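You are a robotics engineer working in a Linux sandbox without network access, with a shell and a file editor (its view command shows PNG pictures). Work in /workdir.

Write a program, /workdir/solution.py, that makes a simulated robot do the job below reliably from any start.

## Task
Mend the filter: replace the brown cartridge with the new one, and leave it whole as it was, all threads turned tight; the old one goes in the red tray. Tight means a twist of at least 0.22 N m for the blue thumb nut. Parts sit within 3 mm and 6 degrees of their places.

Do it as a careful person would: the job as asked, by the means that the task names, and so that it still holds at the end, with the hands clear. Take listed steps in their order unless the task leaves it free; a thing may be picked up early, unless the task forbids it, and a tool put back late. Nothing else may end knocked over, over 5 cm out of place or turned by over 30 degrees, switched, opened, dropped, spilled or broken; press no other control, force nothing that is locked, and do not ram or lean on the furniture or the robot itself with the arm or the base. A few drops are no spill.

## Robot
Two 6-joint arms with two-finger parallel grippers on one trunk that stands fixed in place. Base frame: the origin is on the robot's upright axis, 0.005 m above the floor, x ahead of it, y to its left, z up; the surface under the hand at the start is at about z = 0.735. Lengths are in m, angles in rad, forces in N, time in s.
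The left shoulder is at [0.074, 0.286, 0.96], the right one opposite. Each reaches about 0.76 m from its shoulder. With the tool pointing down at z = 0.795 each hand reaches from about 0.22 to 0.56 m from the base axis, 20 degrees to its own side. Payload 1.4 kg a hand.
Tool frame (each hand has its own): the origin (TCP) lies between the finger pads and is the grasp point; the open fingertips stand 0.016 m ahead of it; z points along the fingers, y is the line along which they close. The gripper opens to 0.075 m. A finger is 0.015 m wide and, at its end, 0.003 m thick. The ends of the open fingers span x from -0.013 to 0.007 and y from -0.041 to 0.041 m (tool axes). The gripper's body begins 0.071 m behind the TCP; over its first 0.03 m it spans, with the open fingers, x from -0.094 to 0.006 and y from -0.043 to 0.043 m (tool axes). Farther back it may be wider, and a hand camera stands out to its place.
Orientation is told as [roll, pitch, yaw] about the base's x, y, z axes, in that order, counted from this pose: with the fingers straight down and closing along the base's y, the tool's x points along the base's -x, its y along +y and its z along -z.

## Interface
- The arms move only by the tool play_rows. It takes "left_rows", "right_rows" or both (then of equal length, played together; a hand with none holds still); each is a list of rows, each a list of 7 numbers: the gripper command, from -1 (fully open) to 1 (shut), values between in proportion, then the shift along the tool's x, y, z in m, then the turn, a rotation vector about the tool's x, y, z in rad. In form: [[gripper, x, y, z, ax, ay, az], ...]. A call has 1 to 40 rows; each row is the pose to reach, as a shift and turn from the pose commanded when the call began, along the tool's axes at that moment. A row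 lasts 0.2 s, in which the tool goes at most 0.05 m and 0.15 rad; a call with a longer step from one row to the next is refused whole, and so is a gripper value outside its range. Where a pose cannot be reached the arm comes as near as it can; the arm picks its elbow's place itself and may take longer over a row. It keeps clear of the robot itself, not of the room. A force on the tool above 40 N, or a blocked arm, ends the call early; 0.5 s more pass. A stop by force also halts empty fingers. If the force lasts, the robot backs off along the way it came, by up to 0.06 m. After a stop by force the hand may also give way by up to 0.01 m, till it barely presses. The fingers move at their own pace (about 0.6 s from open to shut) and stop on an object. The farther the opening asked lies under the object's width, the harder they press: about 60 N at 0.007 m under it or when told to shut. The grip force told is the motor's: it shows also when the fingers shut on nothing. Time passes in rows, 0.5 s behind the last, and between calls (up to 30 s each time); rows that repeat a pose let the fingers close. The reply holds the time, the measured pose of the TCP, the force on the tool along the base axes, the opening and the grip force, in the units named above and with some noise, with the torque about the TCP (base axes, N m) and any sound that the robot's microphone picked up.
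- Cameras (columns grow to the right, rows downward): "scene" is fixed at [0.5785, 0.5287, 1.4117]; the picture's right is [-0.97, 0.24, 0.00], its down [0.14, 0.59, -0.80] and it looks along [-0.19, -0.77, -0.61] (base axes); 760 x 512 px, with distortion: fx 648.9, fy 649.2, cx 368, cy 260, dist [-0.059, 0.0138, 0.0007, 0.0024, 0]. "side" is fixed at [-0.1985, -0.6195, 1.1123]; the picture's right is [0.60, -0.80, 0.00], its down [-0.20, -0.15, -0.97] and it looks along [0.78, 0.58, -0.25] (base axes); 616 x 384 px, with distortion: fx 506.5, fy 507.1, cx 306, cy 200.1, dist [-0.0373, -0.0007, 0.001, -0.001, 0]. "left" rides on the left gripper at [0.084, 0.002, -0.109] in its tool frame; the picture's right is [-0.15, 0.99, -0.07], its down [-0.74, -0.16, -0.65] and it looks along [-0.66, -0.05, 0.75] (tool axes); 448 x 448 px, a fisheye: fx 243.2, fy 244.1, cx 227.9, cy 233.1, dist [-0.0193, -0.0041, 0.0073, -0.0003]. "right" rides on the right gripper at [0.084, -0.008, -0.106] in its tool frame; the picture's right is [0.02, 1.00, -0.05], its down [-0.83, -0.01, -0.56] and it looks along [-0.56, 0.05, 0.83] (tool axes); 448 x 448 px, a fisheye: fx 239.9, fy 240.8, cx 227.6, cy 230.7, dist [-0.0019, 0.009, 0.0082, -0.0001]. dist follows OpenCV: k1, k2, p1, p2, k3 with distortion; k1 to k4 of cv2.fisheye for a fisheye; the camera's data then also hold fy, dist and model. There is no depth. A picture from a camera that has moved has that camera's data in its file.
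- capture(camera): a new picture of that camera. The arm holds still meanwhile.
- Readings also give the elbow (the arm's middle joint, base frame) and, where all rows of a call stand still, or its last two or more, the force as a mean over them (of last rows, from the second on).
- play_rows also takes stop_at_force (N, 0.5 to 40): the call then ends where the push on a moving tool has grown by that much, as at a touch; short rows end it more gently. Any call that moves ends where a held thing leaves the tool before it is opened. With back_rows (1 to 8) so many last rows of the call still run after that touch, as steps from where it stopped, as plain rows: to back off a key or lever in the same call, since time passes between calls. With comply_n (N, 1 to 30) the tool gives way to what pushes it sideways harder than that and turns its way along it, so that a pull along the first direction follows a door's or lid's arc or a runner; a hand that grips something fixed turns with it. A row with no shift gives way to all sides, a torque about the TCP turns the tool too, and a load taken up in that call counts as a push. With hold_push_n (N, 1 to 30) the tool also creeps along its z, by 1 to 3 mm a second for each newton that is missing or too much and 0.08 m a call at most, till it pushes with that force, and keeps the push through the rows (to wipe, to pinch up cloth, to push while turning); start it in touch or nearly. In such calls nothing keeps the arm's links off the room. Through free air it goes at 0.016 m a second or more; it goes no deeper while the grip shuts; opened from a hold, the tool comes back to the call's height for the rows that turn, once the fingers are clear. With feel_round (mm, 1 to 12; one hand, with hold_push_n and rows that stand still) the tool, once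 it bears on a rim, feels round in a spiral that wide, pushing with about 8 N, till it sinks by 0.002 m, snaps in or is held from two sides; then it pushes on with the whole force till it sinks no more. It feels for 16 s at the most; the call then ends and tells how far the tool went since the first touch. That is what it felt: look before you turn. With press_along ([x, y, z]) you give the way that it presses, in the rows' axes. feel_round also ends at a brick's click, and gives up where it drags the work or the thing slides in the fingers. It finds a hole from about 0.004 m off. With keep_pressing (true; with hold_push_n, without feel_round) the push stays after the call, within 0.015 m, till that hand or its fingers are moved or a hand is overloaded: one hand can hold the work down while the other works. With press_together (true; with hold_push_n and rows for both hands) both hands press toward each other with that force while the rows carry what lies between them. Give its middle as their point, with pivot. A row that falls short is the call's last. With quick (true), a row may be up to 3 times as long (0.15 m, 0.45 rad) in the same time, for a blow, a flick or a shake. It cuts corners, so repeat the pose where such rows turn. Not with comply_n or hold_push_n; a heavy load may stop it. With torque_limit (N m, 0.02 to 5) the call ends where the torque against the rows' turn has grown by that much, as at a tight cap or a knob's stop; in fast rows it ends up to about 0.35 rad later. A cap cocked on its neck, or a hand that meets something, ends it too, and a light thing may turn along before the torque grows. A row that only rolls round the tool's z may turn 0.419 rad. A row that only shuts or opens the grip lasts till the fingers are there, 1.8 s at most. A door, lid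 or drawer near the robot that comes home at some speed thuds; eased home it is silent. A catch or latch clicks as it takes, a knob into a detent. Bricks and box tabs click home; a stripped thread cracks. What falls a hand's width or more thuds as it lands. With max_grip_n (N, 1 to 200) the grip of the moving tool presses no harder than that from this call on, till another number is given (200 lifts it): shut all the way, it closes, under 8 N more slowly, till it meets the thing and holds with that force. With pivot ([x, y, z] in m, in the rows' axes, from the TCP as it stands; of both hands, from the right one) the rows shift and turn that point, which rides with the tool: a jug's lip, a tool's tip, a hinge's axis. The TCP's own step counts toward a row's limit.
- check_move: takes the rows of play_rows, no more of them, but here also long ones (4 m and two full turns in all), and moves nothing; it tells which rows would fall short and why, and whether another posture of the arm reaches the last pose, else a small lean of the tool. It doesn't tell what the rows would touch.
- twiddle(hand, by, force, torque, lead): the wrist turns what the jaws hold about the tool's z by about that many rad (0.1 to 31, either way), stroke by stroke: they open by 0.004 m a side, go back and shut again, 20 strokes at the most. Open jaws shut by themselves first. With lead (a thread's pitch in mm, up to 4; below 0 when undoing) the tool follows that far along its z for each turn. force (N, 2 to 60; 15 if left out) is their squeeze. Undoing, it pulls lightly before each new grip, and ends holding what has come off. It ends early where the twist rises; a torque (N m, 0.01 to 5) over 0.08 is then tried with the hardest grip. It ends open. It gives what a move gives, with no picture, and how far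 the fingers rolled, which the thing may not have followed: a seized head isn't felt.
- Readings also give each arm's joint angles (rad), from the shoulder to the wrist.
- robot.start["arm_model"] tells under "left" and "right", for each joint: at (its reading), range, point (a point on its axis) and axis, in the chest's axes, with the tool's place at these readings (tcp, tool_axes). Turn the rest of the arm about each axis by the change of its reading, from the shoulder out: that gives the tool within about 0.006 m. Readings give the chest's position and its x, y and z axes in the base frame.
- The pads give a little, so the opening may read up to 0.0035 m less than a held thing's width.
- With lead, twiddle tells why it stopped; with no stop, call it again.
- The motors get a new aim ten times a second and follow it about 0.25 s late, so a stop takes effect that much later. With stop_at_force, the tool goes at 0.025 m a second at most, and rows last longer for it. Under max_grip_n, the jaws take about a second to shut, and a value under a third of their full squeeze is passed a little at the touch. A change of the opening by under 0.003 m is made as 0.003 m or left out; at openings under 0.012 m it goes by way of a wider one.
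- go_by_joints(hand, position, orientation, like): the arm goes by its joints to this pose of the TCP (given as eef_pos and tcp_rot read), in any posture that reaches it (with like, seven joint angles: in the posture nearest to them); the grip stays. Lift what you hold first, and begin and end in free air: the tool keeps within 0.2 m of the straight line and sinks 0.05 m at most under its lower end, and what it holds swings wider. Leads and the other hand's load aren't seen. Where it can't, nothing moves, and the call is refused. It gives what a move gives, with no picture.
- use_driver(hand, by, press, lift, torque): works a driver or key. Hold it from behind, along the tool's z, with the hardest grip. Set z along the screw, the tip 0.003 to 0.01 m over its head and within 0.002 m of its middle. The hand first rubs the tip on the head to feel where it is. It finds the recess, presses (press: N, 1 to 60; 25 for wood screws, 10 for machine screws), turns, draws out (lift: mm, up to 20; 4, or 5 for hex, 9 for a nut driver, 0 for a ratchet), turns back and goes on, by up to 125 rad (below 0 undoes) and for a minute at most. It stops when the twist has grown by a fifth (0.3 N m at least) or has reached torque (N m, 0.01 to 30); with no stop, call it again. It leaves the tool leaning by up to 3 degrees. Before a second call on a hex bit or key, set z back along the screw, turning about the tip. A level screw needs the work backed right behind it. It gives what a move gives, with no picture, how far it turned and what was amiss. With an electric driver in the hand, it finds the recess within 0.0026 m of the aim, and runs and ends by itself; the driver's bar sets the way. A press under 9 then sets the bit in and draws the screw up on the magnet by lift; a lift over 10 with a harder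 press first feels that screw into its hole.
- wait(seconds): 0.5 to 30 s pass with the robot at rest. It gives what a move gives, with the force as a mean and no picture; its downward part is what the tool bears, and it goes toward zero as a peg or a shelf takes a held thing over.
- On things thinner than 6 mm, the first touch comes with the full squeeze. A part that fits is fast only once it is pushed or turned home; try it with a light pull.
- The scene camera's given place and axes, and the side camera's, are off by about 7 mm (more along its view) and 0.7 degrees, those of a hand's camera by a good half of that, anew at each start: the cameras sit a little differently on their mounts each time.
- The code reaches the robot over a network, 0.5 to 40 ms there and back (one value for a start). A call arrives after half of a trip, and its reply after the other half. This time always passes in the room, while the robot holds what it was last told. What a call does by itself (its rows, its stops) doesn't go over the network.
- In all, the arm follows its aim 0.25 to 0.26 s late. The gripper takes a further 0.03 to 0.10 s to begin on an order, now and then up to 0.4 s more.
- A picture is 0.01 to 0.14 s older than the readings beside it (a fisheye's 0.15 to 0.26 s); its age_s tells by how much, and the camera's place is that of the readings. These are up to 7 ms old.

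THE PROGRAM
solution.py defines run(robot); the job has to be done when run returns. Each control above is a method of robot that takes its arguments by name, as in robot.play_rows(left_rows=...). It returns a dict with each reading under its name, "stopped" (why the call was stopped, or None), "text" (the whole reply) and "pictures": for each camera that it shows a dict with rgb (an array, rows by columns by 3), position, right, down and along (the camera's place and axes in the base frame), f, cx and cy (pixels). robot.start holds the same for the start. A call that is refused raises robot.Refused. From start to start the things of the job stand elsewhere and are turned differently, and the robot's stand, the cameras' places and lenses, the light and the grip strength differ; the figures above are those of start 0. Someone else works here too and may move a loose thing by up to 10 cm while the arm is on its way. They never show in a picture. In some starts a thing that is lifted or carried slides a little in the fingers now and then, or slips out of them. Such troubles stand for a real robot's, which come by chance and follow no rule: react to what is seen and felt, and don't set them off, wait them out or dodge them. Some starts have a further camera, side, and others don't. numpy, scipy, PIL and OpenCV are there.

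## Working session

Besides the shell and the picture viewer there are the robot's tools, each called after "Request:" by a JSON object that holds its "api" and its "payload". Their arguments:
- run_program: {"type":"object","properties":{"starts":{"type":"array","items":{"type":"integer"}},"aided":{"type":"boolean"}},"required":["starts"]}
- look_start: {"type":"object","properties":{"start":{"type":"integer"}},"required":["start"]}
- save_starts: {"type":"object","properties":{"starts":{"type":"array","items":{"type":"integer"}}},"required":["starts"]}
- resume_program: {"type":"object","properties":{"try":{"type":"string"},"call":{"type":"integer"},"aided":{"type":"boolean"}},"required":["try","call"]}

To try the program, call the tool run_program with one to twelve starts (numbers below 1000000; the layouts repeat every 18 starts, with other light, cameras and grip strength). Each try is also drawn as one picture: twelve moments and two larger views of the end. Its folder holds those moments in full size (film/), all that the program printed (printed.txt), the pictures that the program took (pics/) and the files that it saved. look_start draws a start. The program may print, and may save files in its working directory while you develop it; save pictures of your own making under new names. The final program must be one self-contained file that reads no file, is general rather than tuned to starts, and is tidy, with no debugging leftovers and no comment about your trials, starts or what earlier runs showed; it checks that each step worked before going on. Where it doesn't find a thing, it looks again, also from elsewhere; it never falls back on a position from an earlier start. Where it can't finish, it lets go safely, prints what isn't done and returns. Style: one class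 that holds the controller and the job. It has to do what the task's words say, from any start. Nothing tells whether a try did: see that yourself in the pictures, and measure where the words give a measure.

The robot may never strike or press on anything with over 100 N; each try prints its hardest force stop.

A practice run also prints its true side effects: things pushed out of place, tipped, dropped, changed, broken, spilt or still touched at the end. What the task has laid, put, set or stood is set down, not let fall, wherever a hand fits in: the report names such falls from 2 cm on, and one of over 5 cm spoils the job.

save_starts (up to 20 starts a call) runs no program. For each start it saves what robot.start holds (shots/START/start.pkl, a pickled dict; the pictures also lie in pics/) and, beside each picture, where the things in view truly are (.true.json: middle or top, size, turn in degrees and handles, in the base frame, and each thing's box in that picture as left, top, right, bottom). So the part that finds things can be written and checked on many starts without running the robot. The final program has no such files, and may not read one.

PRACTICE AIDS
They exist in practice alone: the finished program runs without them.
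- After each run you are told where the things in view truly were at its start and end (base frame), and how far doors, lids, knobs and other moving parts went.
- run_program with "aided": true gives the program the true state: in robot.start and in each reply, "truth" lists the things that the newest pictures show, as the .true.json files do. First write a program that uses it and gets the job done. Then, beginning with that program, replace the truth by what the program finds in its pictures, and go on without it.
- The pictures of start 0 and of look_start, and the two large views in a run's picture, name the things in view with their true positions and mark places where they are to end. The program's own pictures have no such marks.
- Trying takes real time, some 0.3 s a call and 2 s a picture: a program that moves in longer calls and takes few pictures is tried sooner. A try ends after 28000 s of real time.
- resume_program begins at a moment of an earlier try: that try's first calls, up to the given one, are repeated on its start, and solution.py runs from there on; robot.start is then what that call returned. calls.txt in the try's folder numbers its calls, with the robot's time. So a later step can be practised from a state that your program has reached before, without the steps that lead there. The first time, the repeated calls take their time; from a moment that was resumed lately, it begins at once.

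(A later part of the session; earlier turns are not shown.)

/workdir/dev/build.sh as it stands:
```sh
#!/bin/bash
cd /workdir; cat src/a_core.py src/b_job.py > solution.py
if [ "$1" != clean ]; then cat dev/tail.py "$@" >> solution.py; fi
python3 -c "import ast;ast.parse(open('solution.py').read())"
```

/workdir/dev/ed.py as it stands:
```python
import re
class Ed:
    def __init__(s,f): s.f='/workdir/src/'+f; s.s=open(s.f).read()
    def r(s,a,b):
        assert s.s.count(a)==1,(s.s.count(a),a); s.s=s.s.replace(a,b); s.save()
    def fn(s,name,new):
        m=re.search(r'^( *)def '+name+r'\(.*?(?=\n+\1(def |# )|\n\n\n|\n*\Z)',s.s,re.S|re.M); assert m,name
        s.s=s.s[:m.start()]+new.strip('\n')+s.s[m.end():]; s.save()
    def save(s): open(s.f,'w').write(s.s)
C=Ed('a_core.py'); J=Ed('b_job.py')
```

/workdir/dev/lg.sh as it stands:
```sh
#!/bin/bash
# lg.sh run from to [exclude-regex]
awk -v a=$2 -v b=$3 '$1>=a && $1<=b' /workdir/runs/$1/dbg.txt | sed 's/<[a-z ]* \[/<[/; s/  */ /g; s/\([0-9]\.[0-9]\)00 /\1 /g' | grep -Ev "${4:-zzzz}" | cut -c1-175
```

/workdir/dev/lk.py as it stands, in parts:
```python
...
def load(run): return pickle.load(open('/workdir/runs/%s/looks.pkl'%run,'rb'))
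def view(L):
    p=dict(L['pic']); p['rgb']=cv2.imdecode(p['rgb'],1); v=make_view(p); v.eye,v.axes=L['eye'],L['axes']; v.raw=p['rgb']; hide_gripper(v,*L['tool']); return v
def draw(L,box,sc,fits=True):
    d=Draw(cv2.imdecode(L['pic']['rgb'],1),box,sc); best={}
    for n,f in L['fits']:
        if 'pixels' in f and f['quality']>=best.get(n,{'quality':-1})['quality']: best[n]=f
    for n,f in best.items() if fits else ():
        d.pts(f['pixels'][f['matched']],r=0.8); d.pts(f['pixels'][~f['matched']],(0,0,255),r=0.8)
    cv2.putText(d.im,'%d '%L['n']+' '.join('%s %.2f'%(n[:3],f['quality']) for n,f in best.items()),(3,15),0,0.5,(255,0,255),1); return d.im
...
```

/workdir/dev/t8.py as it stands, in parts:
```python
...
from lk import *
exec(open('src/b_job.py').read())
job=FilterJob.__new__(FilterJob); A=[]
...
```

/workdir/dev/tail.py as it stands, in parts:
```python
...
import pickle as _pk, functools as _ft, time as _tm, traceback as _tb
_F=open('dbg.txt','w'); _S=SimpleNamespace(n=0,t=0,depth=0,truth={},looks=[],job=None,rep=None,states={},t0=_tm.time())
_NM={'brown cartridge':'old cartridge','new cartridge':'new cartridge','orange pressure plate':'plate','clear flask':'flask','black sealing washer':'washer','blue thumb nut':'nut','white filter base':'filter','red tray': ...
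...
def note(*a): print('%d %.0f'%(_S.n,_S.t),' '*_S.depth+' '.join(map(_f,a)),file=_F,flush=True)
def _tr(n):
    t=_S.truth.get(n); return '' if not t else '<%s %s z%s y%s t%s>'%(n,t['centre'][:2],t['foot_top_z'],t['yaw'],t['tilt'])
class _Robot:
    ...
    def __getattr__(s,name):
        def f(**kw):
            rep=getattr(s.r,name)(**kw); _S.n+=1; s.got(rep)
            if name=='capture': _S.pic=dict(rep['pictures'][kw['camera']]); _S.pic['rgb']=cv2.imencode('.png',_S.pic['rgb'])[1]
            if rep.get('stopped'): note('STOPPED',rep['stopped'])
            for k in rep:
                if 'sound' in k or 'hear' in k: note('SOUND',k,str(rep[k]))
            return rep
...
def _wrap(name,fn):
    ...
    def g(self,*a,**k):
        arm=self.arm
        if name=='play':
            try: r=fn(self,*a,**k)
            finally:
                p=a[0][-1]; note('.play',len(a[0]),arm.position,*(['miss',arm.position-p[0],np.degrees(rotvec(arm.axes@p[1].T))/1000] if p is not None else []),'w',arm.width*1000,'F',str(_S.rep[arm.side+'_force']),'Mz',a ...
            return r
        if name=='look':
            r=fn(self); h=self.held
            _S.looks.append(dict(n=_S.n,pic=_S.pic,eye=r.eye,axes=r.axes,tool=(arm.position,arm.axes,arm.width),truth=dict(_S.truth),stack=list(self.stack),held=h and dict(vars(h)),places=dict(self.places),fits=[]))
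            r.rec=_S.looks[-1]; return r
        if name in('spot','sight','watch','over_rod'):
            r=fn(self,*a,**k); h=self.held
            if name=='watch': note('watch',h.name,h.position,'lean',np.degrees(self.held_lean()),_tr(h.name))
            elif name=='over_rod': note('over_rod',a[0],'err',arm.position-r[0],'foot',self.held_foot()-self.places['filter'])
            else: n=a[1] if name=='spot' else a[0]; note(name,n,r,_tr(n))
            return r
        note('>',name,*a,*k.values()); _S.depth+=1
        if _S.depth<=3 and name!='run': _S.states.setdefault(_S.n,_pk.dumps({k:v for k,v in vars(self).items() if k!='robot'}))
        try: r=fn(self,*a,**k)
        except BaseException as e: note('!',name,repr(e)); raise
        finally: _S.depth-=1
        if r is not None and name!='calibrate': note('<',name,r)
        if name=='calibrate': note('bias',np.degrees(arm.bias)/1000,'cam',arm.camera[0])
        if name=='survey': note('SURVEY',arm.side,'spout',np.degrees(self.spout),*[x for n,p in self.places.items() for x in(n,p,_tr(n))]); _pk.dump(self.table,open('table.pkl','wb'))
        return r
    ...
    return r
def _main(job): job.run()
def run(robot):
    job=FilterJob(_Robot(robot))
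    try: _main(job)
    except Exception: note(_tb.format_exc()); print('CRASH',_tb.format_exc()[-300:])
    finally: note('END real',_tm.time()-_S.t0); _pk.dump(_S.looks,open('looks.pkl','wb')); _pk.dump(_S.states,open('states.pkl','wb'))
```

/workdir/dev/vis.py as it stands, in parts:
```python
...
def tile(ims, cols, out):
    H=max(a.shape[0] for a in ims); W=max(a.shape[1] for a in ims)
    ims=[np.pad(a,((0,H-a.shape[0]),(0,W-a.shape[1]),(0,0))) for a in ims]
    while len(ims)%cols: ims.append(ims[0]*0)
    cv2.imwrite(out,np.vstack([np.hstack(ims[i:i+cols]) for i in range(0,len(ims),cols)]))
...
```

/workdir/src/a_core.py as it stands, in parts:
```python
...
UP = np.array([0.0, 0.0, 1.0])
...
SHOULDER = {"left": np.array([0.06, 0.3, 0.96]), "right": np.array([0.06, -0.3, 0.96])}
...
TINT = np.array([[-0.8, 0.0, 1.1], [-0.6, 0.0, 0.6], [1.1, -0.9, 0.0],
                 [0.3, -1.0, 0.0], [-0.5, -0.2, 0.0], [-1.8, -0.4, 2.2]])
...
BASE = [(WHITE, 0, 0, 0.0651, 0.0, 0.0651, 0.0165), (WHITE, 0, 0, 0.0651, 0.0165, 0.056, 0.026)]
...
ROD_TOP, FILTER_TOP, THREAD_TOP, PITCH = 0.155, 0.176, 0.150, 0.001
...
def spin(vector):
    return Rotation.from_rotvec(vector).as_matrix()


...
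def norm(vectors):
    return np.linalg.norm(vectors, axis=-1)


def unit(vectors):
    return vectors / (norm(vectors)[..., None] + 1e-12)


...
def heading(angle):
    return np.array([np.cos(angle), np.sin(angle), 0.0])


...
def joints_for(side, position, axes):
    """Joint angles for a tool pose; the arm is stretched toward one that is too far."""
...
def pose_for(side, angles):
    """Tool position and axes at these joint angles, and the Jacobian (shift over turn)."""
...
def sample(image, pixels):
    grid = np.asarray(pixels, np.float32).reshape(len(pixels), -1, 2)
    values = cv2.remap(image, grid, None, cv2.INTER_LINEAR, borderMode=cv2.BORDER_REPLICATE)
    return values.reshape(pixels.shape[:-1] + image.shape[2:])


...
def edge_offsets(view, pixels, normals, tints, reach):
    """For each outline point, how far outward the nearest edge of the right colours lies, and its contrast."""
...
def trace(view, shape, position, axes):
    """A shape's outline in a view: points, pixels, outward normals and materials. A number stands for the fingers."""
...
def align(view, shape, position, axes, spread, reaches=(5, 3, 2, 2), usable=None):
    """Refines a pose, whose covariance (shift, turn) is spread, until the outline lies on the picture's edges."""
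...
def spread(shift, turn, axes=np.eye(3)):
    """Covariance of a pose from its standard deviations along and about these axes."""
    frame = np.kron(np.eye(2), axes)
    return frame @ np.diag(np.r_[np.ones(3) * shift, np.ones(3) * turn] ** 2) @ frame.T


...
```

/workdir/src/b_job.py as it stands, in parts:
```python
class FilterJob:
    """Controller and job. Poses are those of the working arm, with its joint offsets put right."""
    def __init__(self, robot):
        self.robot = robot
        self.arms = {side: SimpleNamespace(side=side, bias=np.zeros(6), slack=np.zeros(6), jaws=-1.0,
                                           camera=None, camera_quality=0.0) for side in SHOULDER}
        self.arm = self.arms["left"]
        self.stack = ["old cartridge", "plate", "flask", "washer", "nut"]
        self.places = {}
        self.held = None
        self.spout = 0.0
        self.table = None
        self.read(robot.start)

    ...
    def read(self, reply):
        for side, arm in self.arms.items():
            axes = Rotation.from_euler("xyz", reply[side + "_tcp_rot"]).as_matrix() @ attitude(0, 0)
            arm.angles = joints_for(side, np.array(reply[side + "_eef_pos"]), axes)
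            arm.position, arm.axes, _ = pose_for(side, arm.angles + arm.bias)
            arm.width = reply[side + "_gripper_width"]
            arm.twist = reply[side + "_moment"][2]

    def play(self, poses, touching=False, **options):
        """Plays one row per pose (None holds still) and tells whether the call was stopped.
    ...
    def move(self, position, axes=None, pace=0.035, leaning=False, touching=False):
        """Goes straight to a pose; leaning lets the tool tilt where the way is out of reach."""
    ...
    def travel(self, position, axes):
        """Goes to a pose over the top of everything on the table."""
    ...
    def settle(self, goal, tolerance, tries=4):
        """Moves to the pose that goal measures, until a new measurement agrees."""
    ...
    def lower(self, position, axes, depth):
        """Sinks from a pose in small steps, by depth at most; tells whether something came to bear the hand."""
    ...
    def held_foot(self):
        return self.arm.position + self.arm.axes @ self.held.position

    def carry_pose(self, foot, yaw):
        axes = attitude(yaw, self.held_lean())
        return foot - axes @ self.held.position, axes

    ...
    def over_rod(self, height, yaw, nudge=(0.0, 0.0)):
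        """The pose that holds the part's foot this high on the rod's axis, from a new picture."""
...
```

View /workdir/runs/014_start0/film.png

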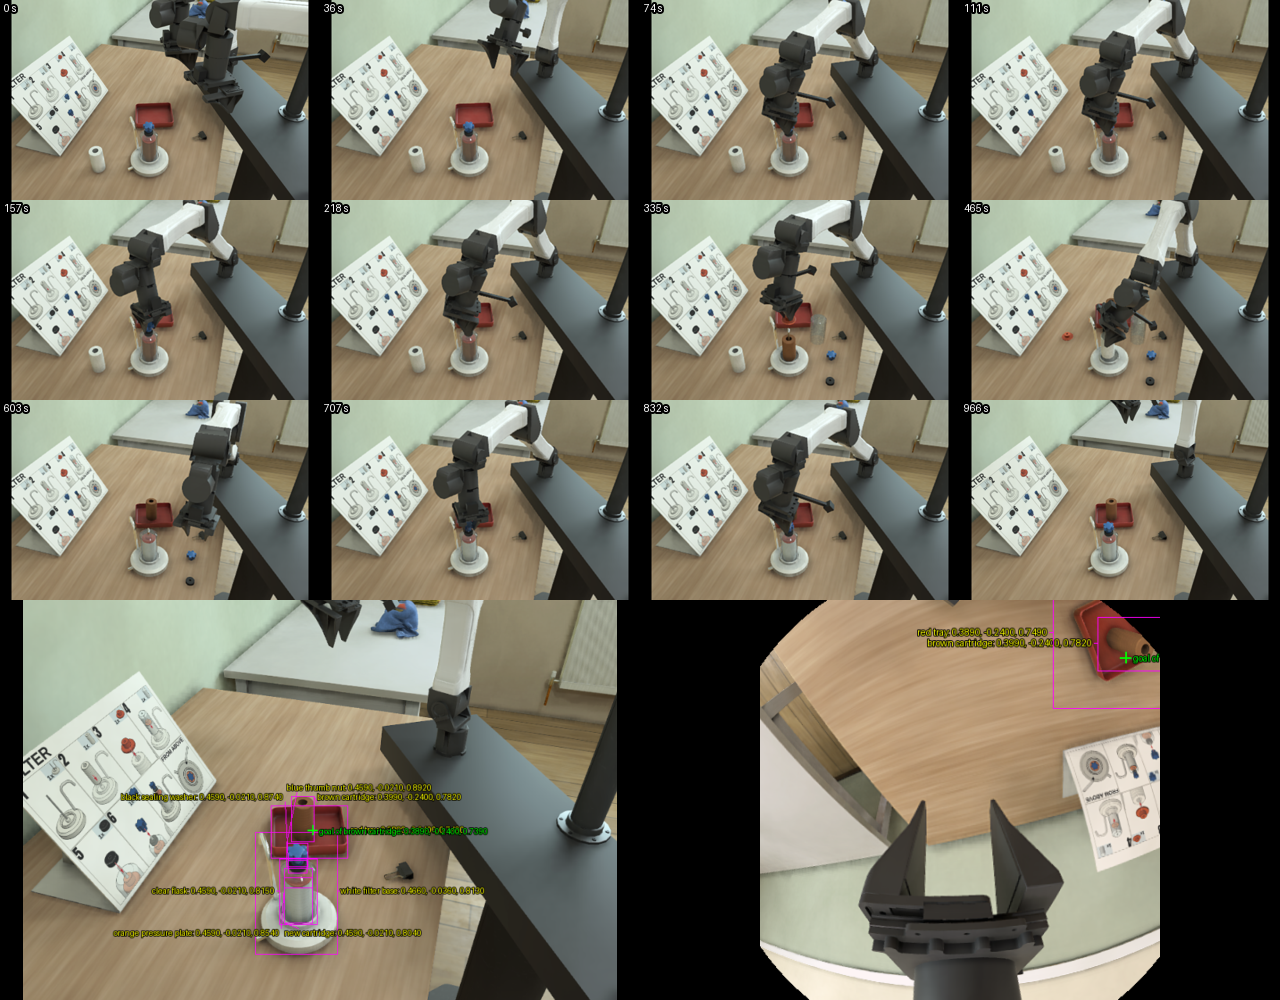

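```bash
cd /workdir && cat > dev/th.sh <<'E'
#!/bin/bash
# attempts of every thread_on
for r in "$@"; do echo "$r rod $(grep -m1 'sight nut' /workdir/runs/$r/dbg.txt | sed 's/.*<nut //; s/ z.*//') T $(grep -m1 'spot filter p' /workdir/runs/$r/dbg.txt | sed 's/.* z\[//; s/,.*//')"; awk '/> thread_on/{f=1} /< lower|> lower/{l=1} /watch/{w=$0; sub(/.*</,"",w); sub(/ y.* t/," t",w)} f&&l&&/over_rod/{s=$0; sub(/.*foot/,"",s); print "  ",$1,s,w; l=0} /> let_go|> twist/{f=0;l=0}' /workdir/runs/$r/dbg.txt; done
E
chmod +x dev/th.sh; dev/th.sh 014_start{0,1,2,5,14}; grep "spot filter" runs/014_start5/dbg.txt | awk '{s=$0; sub(/.*</,"",s); if(s!=p) printf "%s %s; ", $1,s; p=s}' | sed 's/filter//g; s/z\[[^]]*\]//g'
```

```text
014_start0 rod [0.459, -0.021] T 0.735
   404  [1.1 1.2 37.4] new cartridge [0.461, -0.022] z[0.896, 0.982] t1>
   417  [0.7 0.3 36.4] new cartridge [0.461, -0.022] z[0.896, 0.982] t1>
   430  [5.0 1.8 40.2] new cartridge [0.461, -0.022] z[0.896, 0.982] t1>
   447  [-2.0 -0.1 26.9] new cartridge [0.461, -0.022] z[0.896, 0.982] t1>
   502  [0.8 0.9 110.8] plate [0.46, -0.021] z[0.846, 0.862] t0>
   553  [2.0 3.2 45.6] flask [0.459, -0.024] z[0.907, 1.016] t0>
   563  [3.0 2.1 46.5] flask [0.459, -0.024] z[0.907, 1.016] t0>
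   584  [2.2 5.7 20.5] flask [0.459, -0.024] z[0.907, 1.016] t0>
   631  [0.4 0.2 134.1] washer [0.46, -0.021] z[0.869, 0.879] t0>
   668  [1.3 0.5 152.7] nut [0.461, -0.022] z[0.889, 0.916] t1>
   680  [1.1 0.8 153.3] nut [0.461, -0.022] z[0.89, 0.916] t1>
   694  [0.2 1.2 151.6] nut [0.46, -0.022] z[0.888, 0.915] t1>
014_start1 rod [0.369, 0.224] T 0.738
   307  [-1.1 0.2 28.3] new cartridge [0.371, 0.222] z[0.903, 0.989] t1>
   361  [0.2 -0.1 111.1] plate [0.369, 0.224] z[0.849, 0.866] t1>
   415  [1.0 -0.6 25.3] flask [0.369, 0.223] z[0.907, 1.016] t1>
   461  [0.6 -0.8 134.3] washer [0.369, 0.223] z[0.872, 0.882] t1>
   504  [1.0 -0.1 149.8] nut [0.369, 0.224] z[0.888, 0.914] t0>
014_start2 rod [0.435, 0.362] T 0.73
   371  [-1.5 0.0 30.0] new cartridge [0.437, 0.36] z[0.891, 0.977] t1>
   426  [-0.1 0.6 112.2] plate [0.435, 0.362] z[0.841, 0.858] t1>
   474  [1.9 0.1 25.2] flask [0.433, 0.361] z[0.894, 1.003] t1>
   516  [-0.4 0.4 135.2] washer [0.435, 0.362] z[0.864, 0.875] t1>
   555  [0.6 0.9 153.0] nut [0.436, 0.363] z[0.884, 0.91] t0>
   567  [1.2 0.3 153.7] nut [0.437, 0.362] z[0.884, 0.911] t2>
   580  [-0.6 2.3 154.2] nut [0.435, 0.364] z[0.885, 0.911] t0>
   593  [2.1 -1.7 154.7] nut [0.437, 0.361] z[0.885, 0.911] t0>
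   603  [0.3 -1.8 153.6] nut [0.435, 0.361] z[0.884, 0.91] t0>
   615  [2.4 3.1 154.4] nut [0.438, 0.365] z[0.885, 0.912] t2>
   625  [-2.4 3.4 154.1] nut [0.434, 0.366] z[0.885, 0.911] t0>
   638  [0.7 -4.8 154.0] nut [0.437, 0.357] z[0.885, 0.911] t0>
   651  [-2.7 2.1 153.8] nut [0.434, 0.364] z[0.885, 0.911] t0>
   663  [1.1 -2.6 153.6] nut [0.437, 0.359] z[0.885, 0.911] t0>
   676  [1.9 1.7 154.3] nut [0.437, 0.364] z[0.885, 0.911] t1>
   690  [0.1 -1.7 153.0] nut [0.435, 0.361] z[0.883, 0.91] t1>
014_start5 rod [0.555, 0.258] T 0.737
   375  [1.4 1.1 42.7] new cartridge [0.557, 0.258] z[0.901, 0.987] t1>
   387  [3.2 -0.6 38.9] new cartridge [0.557, 0.258] z[0.901, 0.987] t1>
   404  [-0.0 0.0 27.2] new cartridge [0.557, 0.258] z[0.901, 0.987] t1>
   460  [0.5 -0.4 139.7] plate [0.555, 0.257] z[0.876, 0.893] t1>
   483  [0.7 0.1 111.4] plate [0.555, 0.257] z[0.848, 0.865] t1>
   538  [0.7 -0.5 26.9] flask [0.556, 0.254] z[0.912, 1.023] t2>
   583  [0.8 -0.5 135.0] washer [0.555, 0.257] z[0.871, 0.882] t1>
   623  [2.5 -1.9 154.3] nut [0.556, 0.255] z[0.892, 0.919] t1>
   637  [1.5 -0.7 153.5] nut [0.554, 0.254] z[0.892, 0.919] t2>
   651  [0.6 3.2 152.0] nut [0.555, 0.258] z[0.89, 0.917] t2>
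014_start14 rod [0.467, -0.059] T 0.732
   423  [2.7 2.3 43.2] new cartridge [0.469, -0.058] z[0.897, 0.983] t1>
   441  [0.2 0.2 28.0] new cartridge [0.469, -0.058] z[0.897, 0.983] t1>
   497  [1.1 1.1 110.6] plate [0.468, -0.059] z[0.843, 0.859] t0>
   561  [1.4 0.5 21.7] flask [0.467, -0.059] z[0.897, 1.006] t1>
   604  [1.1 0.9 134.2] washer [0.468, -0.059] z[0.866, 0.877] t1>
   640  [-0.0 -0.0 152.7] nut [0.468, -0.06] z[0.886, 0.912] t0>
   654  [-0.7 0.6 147.8] nut [0.467, -0.059] z[0.882, 0.908] t0>
2  [0.571, 0.256]  y-57.0 t0>; 90  [0.571, 0.256]  y-56.0 t0>; 129  [0.571, 0.255]  y-56.0 t0>; 657  [0.571, 0.256]  y-56.0 t0>; 696  [0.571, 0.256]  y-57.0 t0>; 731  [0.57, 0.257]  y-58.0 t0>; 831  [0.57, 0.257]  y-59.0 t0>; 852  [0.57, 0.258]  y-59.0 t0>; 866  [0.569, 0.26]  y-62.0 t0>; 
```

```bash
cd /workdir && python3 - <<'E'
s=open('dev/tail.py').read()
s=s.replace("""            try: r=fn(self,*a,**k)
            finally:
""","""            b=(arm.angles,arm.slack)
            try: r=fn(self,*a,**k)
            finally:
                o,fr,_=pose_for(arm.side,b[0]+b[1]); _S.plays.append((_S.n,arm.side,b,[joints_for(arm.side,o+fr@x[1:4],fr@spin(x[4:])) for x in _S.kw[arm.side+'_rows']],arm.angles,(len(a)>1 and a[1]) or k.get('touching',False),_S.rep[arm.side+'_force']))
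""")
s=s.replace("rep=getattr(s.r,name)(**kw);","_S.kw=kw; rep=getattr(s.r,name)(**kw);").replace("looks=[],","looks=[],plays=[],").replace("; _pk.dump(_S.states,","; _pk.dump(_S.plays,open('plays.pkl','wb')); _pk.dump(_S.states,")
s=s.replace("def _main(job): job.run()","""def _resume(job,run,n):
    vars(job).update(_pk.loads(_pk.load(open('/workdir/runs/%s/states.pkl'%run,'rb'))[n])); job.read(job.robot.start); _S.n=n
def _main(job): job.run()""")
s=s.replace("'foot',self.held_foot()-self.places['filter'])","'foot',self.held_foot()-self.places['filter'],_tr(h.name))")
open('dev/tail.py','w').write(s)
E
sed -i 's/print "  ",$1,s,w;/sub(\/ y-*[0-9.]* t\/," t",s); print "  ",$1,s;/' dev/th.sh
PYTHONPATH=dev python3 - <<'E'
from ed import *
J.r('''    def stand_by(self):''','''    def rub(self, position, axes, radius=0.0025, press=0.002):
        """Circles round a pose under a light push, so that the held part can find its way onto what it rests on."""
        press += 0.012 * norm((position - SHOULDER[self.arm.side])[:2])
        middle = np.r_[position[:2], self.arm.position[2] - press]
        radii = radius * np.r_[np.linspace(0, 1, 20), np.linspace(1, 0, 8)]
        self.play([(middle + out * heading(row), axes) for row, out in enumerate(radii)] + [None], touching=True)

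    def stand_by(self):''')
E
cat > dev/x3.py <<'E'
def _main(job):
    _resume(job,'014_start2',535); yaw=2.015; rng=np.random.default_rng(1)
    job.travel(*job.carry_pose(job.places["filter"] + (ROD_TOP + 0.025) * UP, yaw))
    for i in range(14):
        if i==7: yaw=0.3; job.move(*job.carry_pose(job.places["filter"] + (ROD_TOP + 0.025) * UP, yaw))
        nudge=[0,0.001,0.0015,0.002][i%4]*heading(rng.uniform(0,7))[:2]
        pose=job.settle(lambda: job.over_rod(ROD_TOP+0.005,yaw,nudge),0.0015,tries=2)
        job.lower(*pose,0.013); out=[]
        for k in range(3):
            pose=job.over_rod(0.15,yaw,nudge); f=job.held_foot()-job.places['filter']; out+= [f,_S.truth['nut']['foot_top_z'][0],_S.truth['nut']['tilt']]
            if _S.truth['nut']['foot_top_z'][0]<0.8815 or k==2: break
            job.rub(*pose,radius=[0.002,0.0035][k])
        note('RES',nudge,*out)
        job.move(job.arm.position+0.012*UP,pace=0.006,touching=True)
E
dev/build.sh dev/x3.py
```

```text
(no output)
```

Request:
{"api": "resume_program", "payload": {"try": "014_start2", "call": 535, "aided": true}}

```text
start 2: the program ran to its end; ended at 792 s after 173 calls; force stops 0; side effects: wr filter nut is still touched; picture: runs/015_start2/film.png
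truly, at the start (base frame, m): white filter base middle [0.452, 0.362, 0.808], turned -47.0 degrees; new cartridge middle [0.424, 0.575, 0.773], turned -60.0 degrees; orange pressure plate middle [0.435, 0.362, 0.849], turned -47.0 degrees; clear flask middle [0.435, 0.362, 0.81], turned -47.0 degrees; black sealing washer middle [0.435, 0.362, 0.869], turned -47.0 degrees; blue thumb nut middle [0.435, 0.362, 0.887], turned -47.0 degrees; brown cartridge middle [0.435, 0.362, 0.799], turned -47.0 degrees; scrap top [0.525, 0.159, 0.734], turned 41.0 degrees; binder clip middle [0.216, 0.202, 0.746], turned 158.0 degrees; red tray middle [0.525, 0.159, 0.744], turned 41.0 degrees
truly, at the end (base frame, m): white filter base middle [0.452, 0.362, 0.808], turned -47.0 degrees; new cartridge middle [0.435, 0.362, 0.799], turned -89.0 degrees; orange pressure plate middle [0.435, 0.362, 0.849], turned -50.0 degrees; clear flask middle [0.436, 0.362, 0.81], turned -37.0 degrees; black sealing washer middle [0.435, 0.362, 0.869], turned -47.0 degrees; blue thumb nut middle [0.434, 0.362, 0.901], turned 17.0 degrees; brown cartridge middle [0.528, 0.16, 0.777], turned -124.0 degrees; scrap top [0.525, 0.158, 0.734], turned 41.0 degrees; red tray middle [0.525, 0.158, 0.744], turned 41.0 degrees; binder clip middle [0.216, 0.202, 0.746], turned 158.0 degrees; leaflet middle [0.767, 0.448, 0.863], turned -80.0 degrees
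```

```bash
cd /workdir && r=$(ls -td runs/* | head -1); echo $r; grep -E "RES|Error|STOP" $r/dbg.txt
```

```text
runs/015_start2
548 602 RES [-0.0 -0.0] [-0.4 -0.5 149.4] 0.880 0
560 617 RES [0.9 0.4] [0.6 -0.7 154.6] 0.885 0 [-0.1 -0.5 149.7] 0.880 0
572 626 RES [0.8 1.3] [-0.1 -0.8 149.6] 0.880 0
584 640 RES [1.9 0.7] [1.2 0.6 153.8] 0.885 0 [-0.4 -1.0 149.5] 0.880 0
596 658 RES [-0.0 0.0] [1.9 1.5 153.8] 0.885 1 [3.2 0.1 154.4] 0.885 1 [3.7 0.3 154.2] 0.885 1
610 678 RES [-1.0 0.2] [-0.3 -3.3 154.6] 0.885 1 [0.6 -3.5 154.3] 0.885 1 [-0.1 -1.1 149.6] 0.880 0
620 690 RES [1.3 -0.7] [0.0 0.5 152.9] 0.884 1 [-0.2 -1.0 149.9] 0.880 0
633 704 RES [-1.9 0.5] [0.2 0.6 149.3] 0.880 0
645 717 RES [-0.0 -0.0] [1.4 0.3 152.6] 0.884 0 [-0.3 0.2 149.8] 0.880 0
658 736 RES [1.0 0.2] [4.5 0.5 154.1] 0.885 1 [4.5 0.5 154.1] 0.885 1 [4.5 2.6 154.0] 0.885 1
672 756 RES [0.8 -1.3] [3.2 -2.0 154.6] 0.885 1 [3.7 -2.0 154.5] 0.885 1 [3.5 -1.6 154.3] 0.885 1
685 775 RES [-1.6 -1.2] [-3.7 -2.1 154.6] 0.885 1 [-3.4 -2.0 154.6] 0.885 0 [-3.0 -1.6 154.5] 0.885 0
696 782 RES [-0.0 0.0] [-0.7 0.3 149.8] 0.880 0
707 790 RES [0.7 -0.7] [-0.2 0.4 149.5] 0.880 0
```

```bash
cd /workdir && dev/lg.sh 015_start2 646 672 'spot|watch|< |> lower' | cut -c1-120; cat > dev/t9.py <<'E'
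import pickle,sys,numpy as np
np.set_printoptions(precision=1,suppress=True,linewidth=200,floatmode='fixed')
for n,side,b,aims,q,t,F in pickle.load(open('runs/%s/plays.pkl'%sys.argv[1],'rb')):
    if int(sys.argv[2])<=n<=int(sys.argv[3]): print(n,len(aims),int(t),'daim',(aims[-1]-b[0]-b[1])*1e3,'dq',(q-b[0])*1e3,'slack',(aims[-1]-q)*1e3)
E
python3 dev/t9.py 015_start2 646 672
```

```text
646 719 .play 6 [433.4 368.7 904.5] w 29.5 F [-0.8, -1.3, -2.0] Mz 0.040
647 719 over_rod 0.160 err [-1.1 -0.6 -1.4] foot [-0.2 0.2 158.6] <[0.434, 0.362] z[0.889, 0.916] y17.0 t0>
648 720 .play 4 [435.5 368.9 906.4] w 29.5 F [1.4, 0.0, -1.0] Mz 0.020
649 720 over_rod 0.160 err [0.6 -0.5 0.7] foot [1.5 0.2 160.6] <[0.436, 0.362] z[0.891, 0.918] y17.0 t0>
650 721 .play 1 [436.0 368.9 904.2] miss [1.1 -0.5 1.5] [0.1 -0.3 -0.1] w 29.5 F [5.1, 1.5, -0.4] Mz 0.000
651 722 .play 1 [437.4 368.5 902.3] miss [2.5 -0.9 2.6] [0.1 -0.5 -0.0] w 29.5 F [-0.6, -0.2, 1.0] Mz -0.030
652 722 .play 1 [437.8 369.2 899.5] miss [2.8 -0.2 2.7] [-0.1 -0.5 -0.0] w 29.5 F [-3.6, -2.1, -1.4] Mz 0.060
653 723 .play 1 [437.7 369.6 899.6] miss [2.7 0.2 5.9] [0.0 -0.6 0.0] w 29.5 F [2.7, 0.3, 4.7] Mz -0.010
654 723 over_rod 0.150 err [3.3 -0.2 4.0] foot [4.5 0.5 154.1] <[0.439, 0.362] z[0.885, 0.911] y17.0 t1>
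654 723 > rub [434.4 369.8 895.6] M 0.002
655 729 .play 29 [437.6 369.7 899.7] w 29.5 F [1.4, 0.8, 3.7] Mz 0.020
656 729 over_rod 0.150 err [3.2 -0.1 4.0] foot [4.5 0.5 154.1] <[0.439, 0.362] z[0.885, 0.912] y17.0 t1>
656 729 > rub [434.4 369.9 895.7] M 0.004
657 736 .play 29 [437.9 370.3 899.7] w 29.5 F [-0.1, 0.5, 1.6] Mz -0.020
658 736 over_rod 0.150 err [3.2 1.9 3.9] foot [4.5 2.6 154.0] <[0.439, 0.364] z[0.885, 0.912] y17.0 t1>
658 736 RES [1.0 0.2] [4.5 0.5 154.1] 0.885 1 [4.5 0.5 154.1] 0.885 1 [4.5 2.6 154.0] 0.885 1
659 738 .play 6 [439.3 371.0 911.1] w 29.5 F [0.0, 0.6, -0.4] Mz 0.000
660 738 over_rod 0.160 err [4.1 3.7 5.1] foot [5.6 3.0 165.2] <[0.44, 0.364] z[0.896, 0.922] y17.0 t1>
661 739 .play 4 [436.0 367.5 908.3] w 29.5 F [-2.2, -0.6, -0.4] Mz -0.030
662 739 over_rod 0.160 err [0.3 0.9 3.3] foot [1.5 0.0 163.3] <[0.437, 0.362] z[0.894, 0.92] y17.0 t0>
663 740 .play 4 [436.6 366.8 905.5] w 29.5 F [1.4, -0.3, -0.3] Mz -0.030
664 741 .play 1 [436.8 366.3 903.1] miss [1.1 -0.3 1.0] [0.2 -0.2 -0.1] w 29.5 F [1.7, 0.1, 0.5] Mz 0.000
665 742 .play 1 [437.4 367.1 901.0] miss [1.8 0.6 1.9] [-0.0 -0.3 0.1] w 29.5 F [1.6, 0.3, 0.9] Mz 0.010
666 743 .play 1 [437.4 366.0 899.4] miss [1.7 -0.6 3.3] [0.2 -0.2 -0.1] w 29.5 F [-1.4, -0.7, 2.7] Mz -0.050
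667 743 .play 1 [437.1 366.8 899.0] miss [1.5 0.3 6.0] [0.0 -0.3 -0.0] w 29.5 F [1.6, 0.0, 6.7] Mz 0.010
668 743 over_rod 0.150 err [1.8 -1.5 4.6] foot [3.2 -2.0 154.6] <[0.438, 0.36] z[0.885, 0.911] y17.0 t1>
668 743 > rub [435.3 368.4 894.5] M 0.002
669 750 .play 29 [436.8 367.4 899.6] w 29.5 F [0.6, 0.5, 4.6] Mz 0.000
670 750 over_rod 0.150 err [2.0 -1.2 4.4] foot [3.7 -2.0 154.5] <[0.438, 0.36] z[0.885, 0.912] y17.0 t1>
670 750 > rub [434.9 368.7 895.2] M 0.004
671 756 .play 29 [436.8 368.0 899.7] w 29.5 F [1.6, 0.3, 2.9] Mz 0.010
672 756 over_rod 0.150 err [2.0 -0.8 4.3] foot [3.5 -1.6 154.3] <[0.438, 0.36] z[0.885, 0.911] y17.0 t1>
672 756 RES [0.8 -1.3] [3.2 -2.0 154.6] 0.885 1 [3.7 -2.0 154.5] 0.885 1 [3.5 -1.6 154.3] 0.885 1
646 6 1 daim [ -0.0 -21.3 -50.0  53.9   0.0   1.1] dq [ -1.8  -2.1 -36.4  45.6   0.1   0.9] slack [  3.6 -13.4  -3.9   1.2  -2.4  -3.9]
648 4 0 daim [ 1.0  3.8 -3.3 -6.0 -3.6 -2.1] dq [  0.7   2.0 -11.0   3.5  -3.4  -1.8] slack [  3.9 -11.6   3.7  -8.3  -2.5  -4.2]
650 1 1 daim [  0.8  -3.9  21.6 -20.8   7.3  -1.2] dq [ -1.8  -6.2  17.3 -20.8   3.3  -0.4] slack [ 5.5 -4.7  8.0 -3.0  1.4 -3.8]
651 1 1 daim [ -0.0  16.1   8.9 -11.0  -6.1   0.0] dq [ -0.7   2.3   3.9 -10.5  -1.2   1.7] slack [ 6.3  9.1 12.9 -3.5 -3.4 -5.5]
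652 1 1 daim [  0.0   2.2   8.7 -10.9  -0.9   0.0] dq [ 2.9  5.5  3.1 -7.0 -3.4 -1.8] slack [ 3.4  5.8 18.6 -7.4 -0.8 -3.6]
653 1 1 daim [ -0.0   2.3   8.5 -10.9   8.0   0.0] dq [ 0.1 -1.9  2.2 -2.1  2.2 -0.1] slack [  3.3   9.9  24.9 -16.2   4.9  -3.5]
655 29 1 daim [ 0.1 -4.9  0.6  3.0 -1.5 -0.1] dq [-0.2 -7.1  9.9 -9.7  0.8 -1.9] slack [ 3.6 12.1 15.6 -3.6  2.6 -1.7]
657 29 1 daim [-0.9 -4.8 -0.3 -2.0 -1.1  0.9] dq [ 1.4 -2.3  3.3 -5.0 -0.7 -2.5] slack [ 1.3  9.6 12.0 -0.6  2.3  1.6]
659 6 1 daim [  0.0 -24.2 -53.5  47.8  -0.0   0.0] dq [  0.5  -1.3 -43.7  45.2   1.2   1.4] slack [  0.8 -13.3   2.2   2.0   1.1   0.2]
661 4 0 daim [-10.5  27.0  14.7   5.2  -0.2  10.5] dq [-7.4  2.0  9.2  4.9  1.2  3.6] slack [-2.3 11.7  7.7  2.3 -0.2  7.0]
663 4 0 daim [ -2.2  -9.5  16.5 -21.8   0.2   6.1] dq [ -0.8   0.8   9.9 -13.2  -0.8   8.7] slack [-3.7 -3.3 11.7 -6.3  0.8  0.4]
664 1 1 daim [ -0.7  -4.8  15.7 -14.3   3.4  -6.0] dq [ -3.6  -2.1  12.7 -14.9   4.4  -2.5] slack [-0.1 -6.0  8.0 -2.4 -0.2 -3.1]
665 1 1 daim [  6.0  12.0   8.8 -11.0  -7.4  -0.0] dq [ 4.2  3.8  2.3 -6.9 -4.9  0.8] slack [ 1.7  2.1 14.5 -6.4 -2.7 -3.9]
666 1 1 daim [ -5.3   5.6   8.7 -10.9   5.1   0.0] dq [-5.2  0.8  5.5 -5.5  5.0  0.2] slack [  1.5   7.0  17.6 -11.7  -2.6  -4.1]
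667 1 1 daim [  5.3   3.0   8.5 -10.9  -5.1  -0.0] dq [ 4.0 -0.5  2.1 -2.1 -4.2 -2.0] slack [  2.8  10.5  24.0 -20.5  -3.5  -2.1]
669 29 1 daim [ 3.5 -0.4 -6.4  8.5  0.0 -3.4] dq [ 3.7 -4.9  5.1 -3.9 -4.4  1.2] slack [ 2.6 15.1 12.6 -8.2  0.9 -6.8]
671 29 1 daim [-0.1 -7.6  2.1 -2.6  4.9  0.1] dq [-0.4 -3.0  3.7 -4.1  4.6  0.3] slack [ 2.9 10.4 11.0 -6.7  1.2 -7.0]
```

```bash
cd /workdir && cat > dev/t10.py <<'E'
import sys; sys.path[:0]=['dev','src','.']
from lk import *
np.set_printoptions(precision=1,suppress=True,linewidth=200,floatmode='fixed')
exec(open('src/b_job.py').read())
job=FilterJob.__new__(FilterJob)
for run in sys.argv[1:]:
  for stack in (['old cartridge','plate'],['new cartridge'],['new cartridge','plate','flask'],['new cartridge','plate','flask','washer','nut']):
    E=[];O=[]
    for L in load(run):
        if L['stack']!=stack or not any(n=='filter' for n,_ in L['fits']): continue
        v=view(L); job.stack=L['stack']; f=max((f for n,f in L['fits'] if n=='filter'),key=lambda f:f['quality'])
        g=align(v,BASE,f['position'],np.eye(3),spread([0.01,0.01,0.005],[0.007,0.007,0.001]),(3,2,2)); w=unit((f['position']-v.eye)*[1,1,0])
        E.append([(g.position-f['position'])@w*1e3,(g.position-f['position'])[2]*1e3,np.degrees(g.axes[:,2]@w),np.degrees(f['axes'][:,2]@w)])
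        pts,px,nr,mat=trace(v,BASE,f['position'],f['axes']); o,c=edge_offsets(v,px,nr,TINT[mat],3); a=np.degrees(np.arccos(unit((pts-f['position'])*[1,1,0])@-w)); ok=(c>0.05)&(sample(v.clear,px)>0.9)
        O.append([np.median(o[ok&(a//30==k)]) if (ok&(a//30==k)).any() else np.nan for k in range(6)])
        if len(E)>12: break
    if E: print(run,stack[-1][:5],len(E),np.median(E,0),np.std(E,0),np.nanmedian(O,0))
E
python3 dev/t10.py 014_start{0,1,2,5,14} 2>&1 | grep -v -i warn
```

```text
014_start0 plate 6 [ 0.1  0.0  0.1 -0.3] [0.0 0.1 0.1 0.1] [-0.3 -0.2  0.1 -0.0 -0.1  0.1]
014_start0 new c 8 [ 0.1  0.0  0.2 -0.2] [0.1 0.1 0.1 0.2] [-2.3 -0.3  0.1  0.0 -0.1 -0.0]
014_start0 flask 8 [-0.2  0.5  0.1 -0.1] [0.1 0.2 0.1 0.1] [-1.6 -0.0  0.2  0.1 -0.0 -1.3]
014_start0 nut 13 [ 0.1 -0.0  0.1 -0.2] [0.1 0.1 0.1 0.1] [-2.1 -0.1 -0.0  0.0 -0.1 -0.8]
014_start1 plate 4 [ 0.0  0.1  0.1 -0.1] [0.0 0.1 0.1 0.0] [-1.3  0.0  0.0  0.0 -0.0  0.3]
014_start1 new c 8 [ 0.1 -0.2  0.1  0.2] [0.0 0.1 0.0 0.1] [-1.0  0.0  0.0 -0.0 -0.1  1.6]
014_start1 flask 8 [-0.1  0.2  0.1  0.0] [0.0 0.1 0.0 0.1] [-1.1  0.1  0.1  0.1 -0.0  0.9]
014_start1 nut 13 [ 0.1 -0.2  0.1  0.3] [0.0 0.1 0.1 0.1] [-0.5  0.0  0.0 -0.0 -0.1 -0.8]
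014_start2 plate 6 [ 0.1 -0.1  0.1  0.1] [0.0 0.0 0.1 0.1] [-0.8  0.0 -0.0 -0.0 -0.1  0.3]
014_start2 new c 8 [ 0.0 -0.2  0.1  0.0] [0.0 0.1 0.1 0.1] [-0.4  0.0  0.0  0.0 -0.1  0.5]
014_start2 flask 6 [ 0.0  0.1  0.0 -0.2] [0.0 0.1 0.0 0.0] [-0.6  0.0  0.0  0.0 -0.1  2.3]
014_start5 plate 6 [0.0 0.0 0.4 0.0] [0.0 0.1 0.1 0.3] [-0.2 -0.1  0.1  0.0 -0.1 -0.5]
014_start5 new c 13 [ 0.1 -0.4  0.4  0.3] [0.1 0.1 0.1 0.1] [-0.2 -0.2 -0.0 -0.1 -0.2  0.9]
014_start5 flask 7 [ 0.0 -0.1  0.3  0.3] [0.0 0.1 0.0 0.1] [-0.2 -0.1  0.1  0.0 -0.1 -0.2]
014_start5 nut 13 [ 0.1 -0.2  0.3  0.2] [0.0 0.1 0.1 0.1] [-0.2 -0.1  0.0 -0.0 -0.2 -0.7]
014_start14 plate 6 [ 0.1  0.1  0.2 -0.3] [0.0 0.1 0.1 0.1] [-0.8 -0.1  0.1  0.1 -0.1 -1.4]
014_start14 new c 8 [ 0.0 -0.2  0.1  0.3] [0.0 0.1 0.0 0.1] [-0.7  0.1  0.0 -0.0 -0.1  0.9]
014_start14 flask 6 [-0.0  0.1  0.1  0.3] [0.1 0.2 0.1 0.1] [-0.8  0.1  0.1  0.0 -0.0 -0.4]
014_start14 nut 13 [-0.0  0.0  0.1  0.1] [0.1 0.1 0.0 0.1] [-0.7  0.1  0.1 -0.0 -0.1  1.5]
```

```bash
cd /workdir && python3 - <<'E'
import sys; sys.path[:0]=['dev','src','.']
from lk import *
A=[]
for run,n in(('014_start0',404),('014_start5',375),('014_start14',423),('014_start0',584)):
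    A+=[draw(L,(110,0,350,310),1.65) for L in load(run) if L['n']==n]
tile(A,4,'pics/o.png')
E
dev/lg.sh 014_start5 348 375 'play|> |< ' | sed 's/new cartridge//; s/<\[0.571.*//'
```

```text
348 392 spot  p=[542.4 530.1 721.3] q=0.851 s=0.843 tilt[-0.6 -0.6] <[0.526, 0.53] z[0.737, 0.822] y145.0 t0>
348 392 sight  p=[542.4 530.1 721.3] q=0.851 s=0.843 tilt[-0.6 -0.6] <[0.526, 0.53] z[0.737, 0.822] y145.0 t0>
350 393 spot  p=[542.9 529.9 720.9] q=0.772 s=0.839 tilt[-0.2 -0.6] <[0.526, 0.53] z[0.737, 0.822] y145.0 t0>
350 393 sight  p=[542.9 529.9 720.9] q=0.772 s=0.839 tilt[-0.2 -0.6] <[0.526, 0.53] z[0.737, 0.822] y145.0 t0>
353 398 watch  [28.4 -0.1 70.7] lean 24.095 <[0.522, 0.529] z[0.755, 0.84] y145.0 t1>
357 404 watch  [28.4 -0.1 71.0] lean 24.551 <[0.554, 0.259] z[0.913, 0.999] y114.0 t1>
357 404 spot filter p=[576.1 253.6 720.3] q=0.918 s=0.952 tilt[0.2 -0.1] 
357 404 over_rod 0.169 err [-2.8 2.5 10.9] foot [-2.5 2.5 179.9]
359 406 watch  [28.3 -0.2 71.2] lean 24.587 <[0.557, 0.258] z[0.901, 0.987] y114.0 t1>
359 406 spot filter p=[576.6 253.1 719.7] q=0.912 s=0.947 tilt[0.3 -0.1] 
359 406 over_rod 0.169 err [0.1 0.9 -1.6] foot [0.7 0.8 167.4]
360 406 spot filter p=[576.6 253.1 719.7] q=0.926 s=0.947 tilt[0.3 -0.1] 
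360 406 over_rod 0.125 err [0.3 0.9 42.5] foot [0.7 0.8 167.5]
362 408 spot filter p=[576.2 254.0 718.4] q=0.960 s=0.989 tilt[0.5 -0.1] 
362 408 over_rod 0.075 err [0.2 -1.2 50.8] foot [0.7 -1.3 125.8]
364 410 spot filter p=[574.6 255.7 719.0] q=0.975 s=0.983 tilt[0.3 0.1] 
364 410 over_rod 0.045 err [4.0 -1.2 36.9] foot [5.8 -1.1 82.0]
366 412 spot filter p=[572.9 256.3 719.4] q=0.984 s=0.979 tilt[0.3 0.1] 
366 412 over_rod 0.045 err [1.7 -0.9 -2.1] foot [1.9 -0.6 42.8]
368 413 spot filter p=[573.4 256.3 720.0] q=0.976 s=0.981 tilt[0.3 0.2] 
368 413 over_rod 0.045 err [-0.5 -0.2 -6.3] foot [-0.5 0.1 38.7]
370 414 spot filter p=[573.8 256.3 720.0] q=0.967 s=0.977 tilt[0.3 0.2] 
370 414 over_rod 0.045 err [-1.6 -0.0 -4.4] foot [-2.0 0.2 40.6]
375 418 spot filter p=[573.0 254.7 719.5] q=0.992 s=0.984 tilt[0.3 0.2] 
375 418 over_rod 0.026 err [0.8 1.0 16.6] foot [1.4 1.1 42.7]
```

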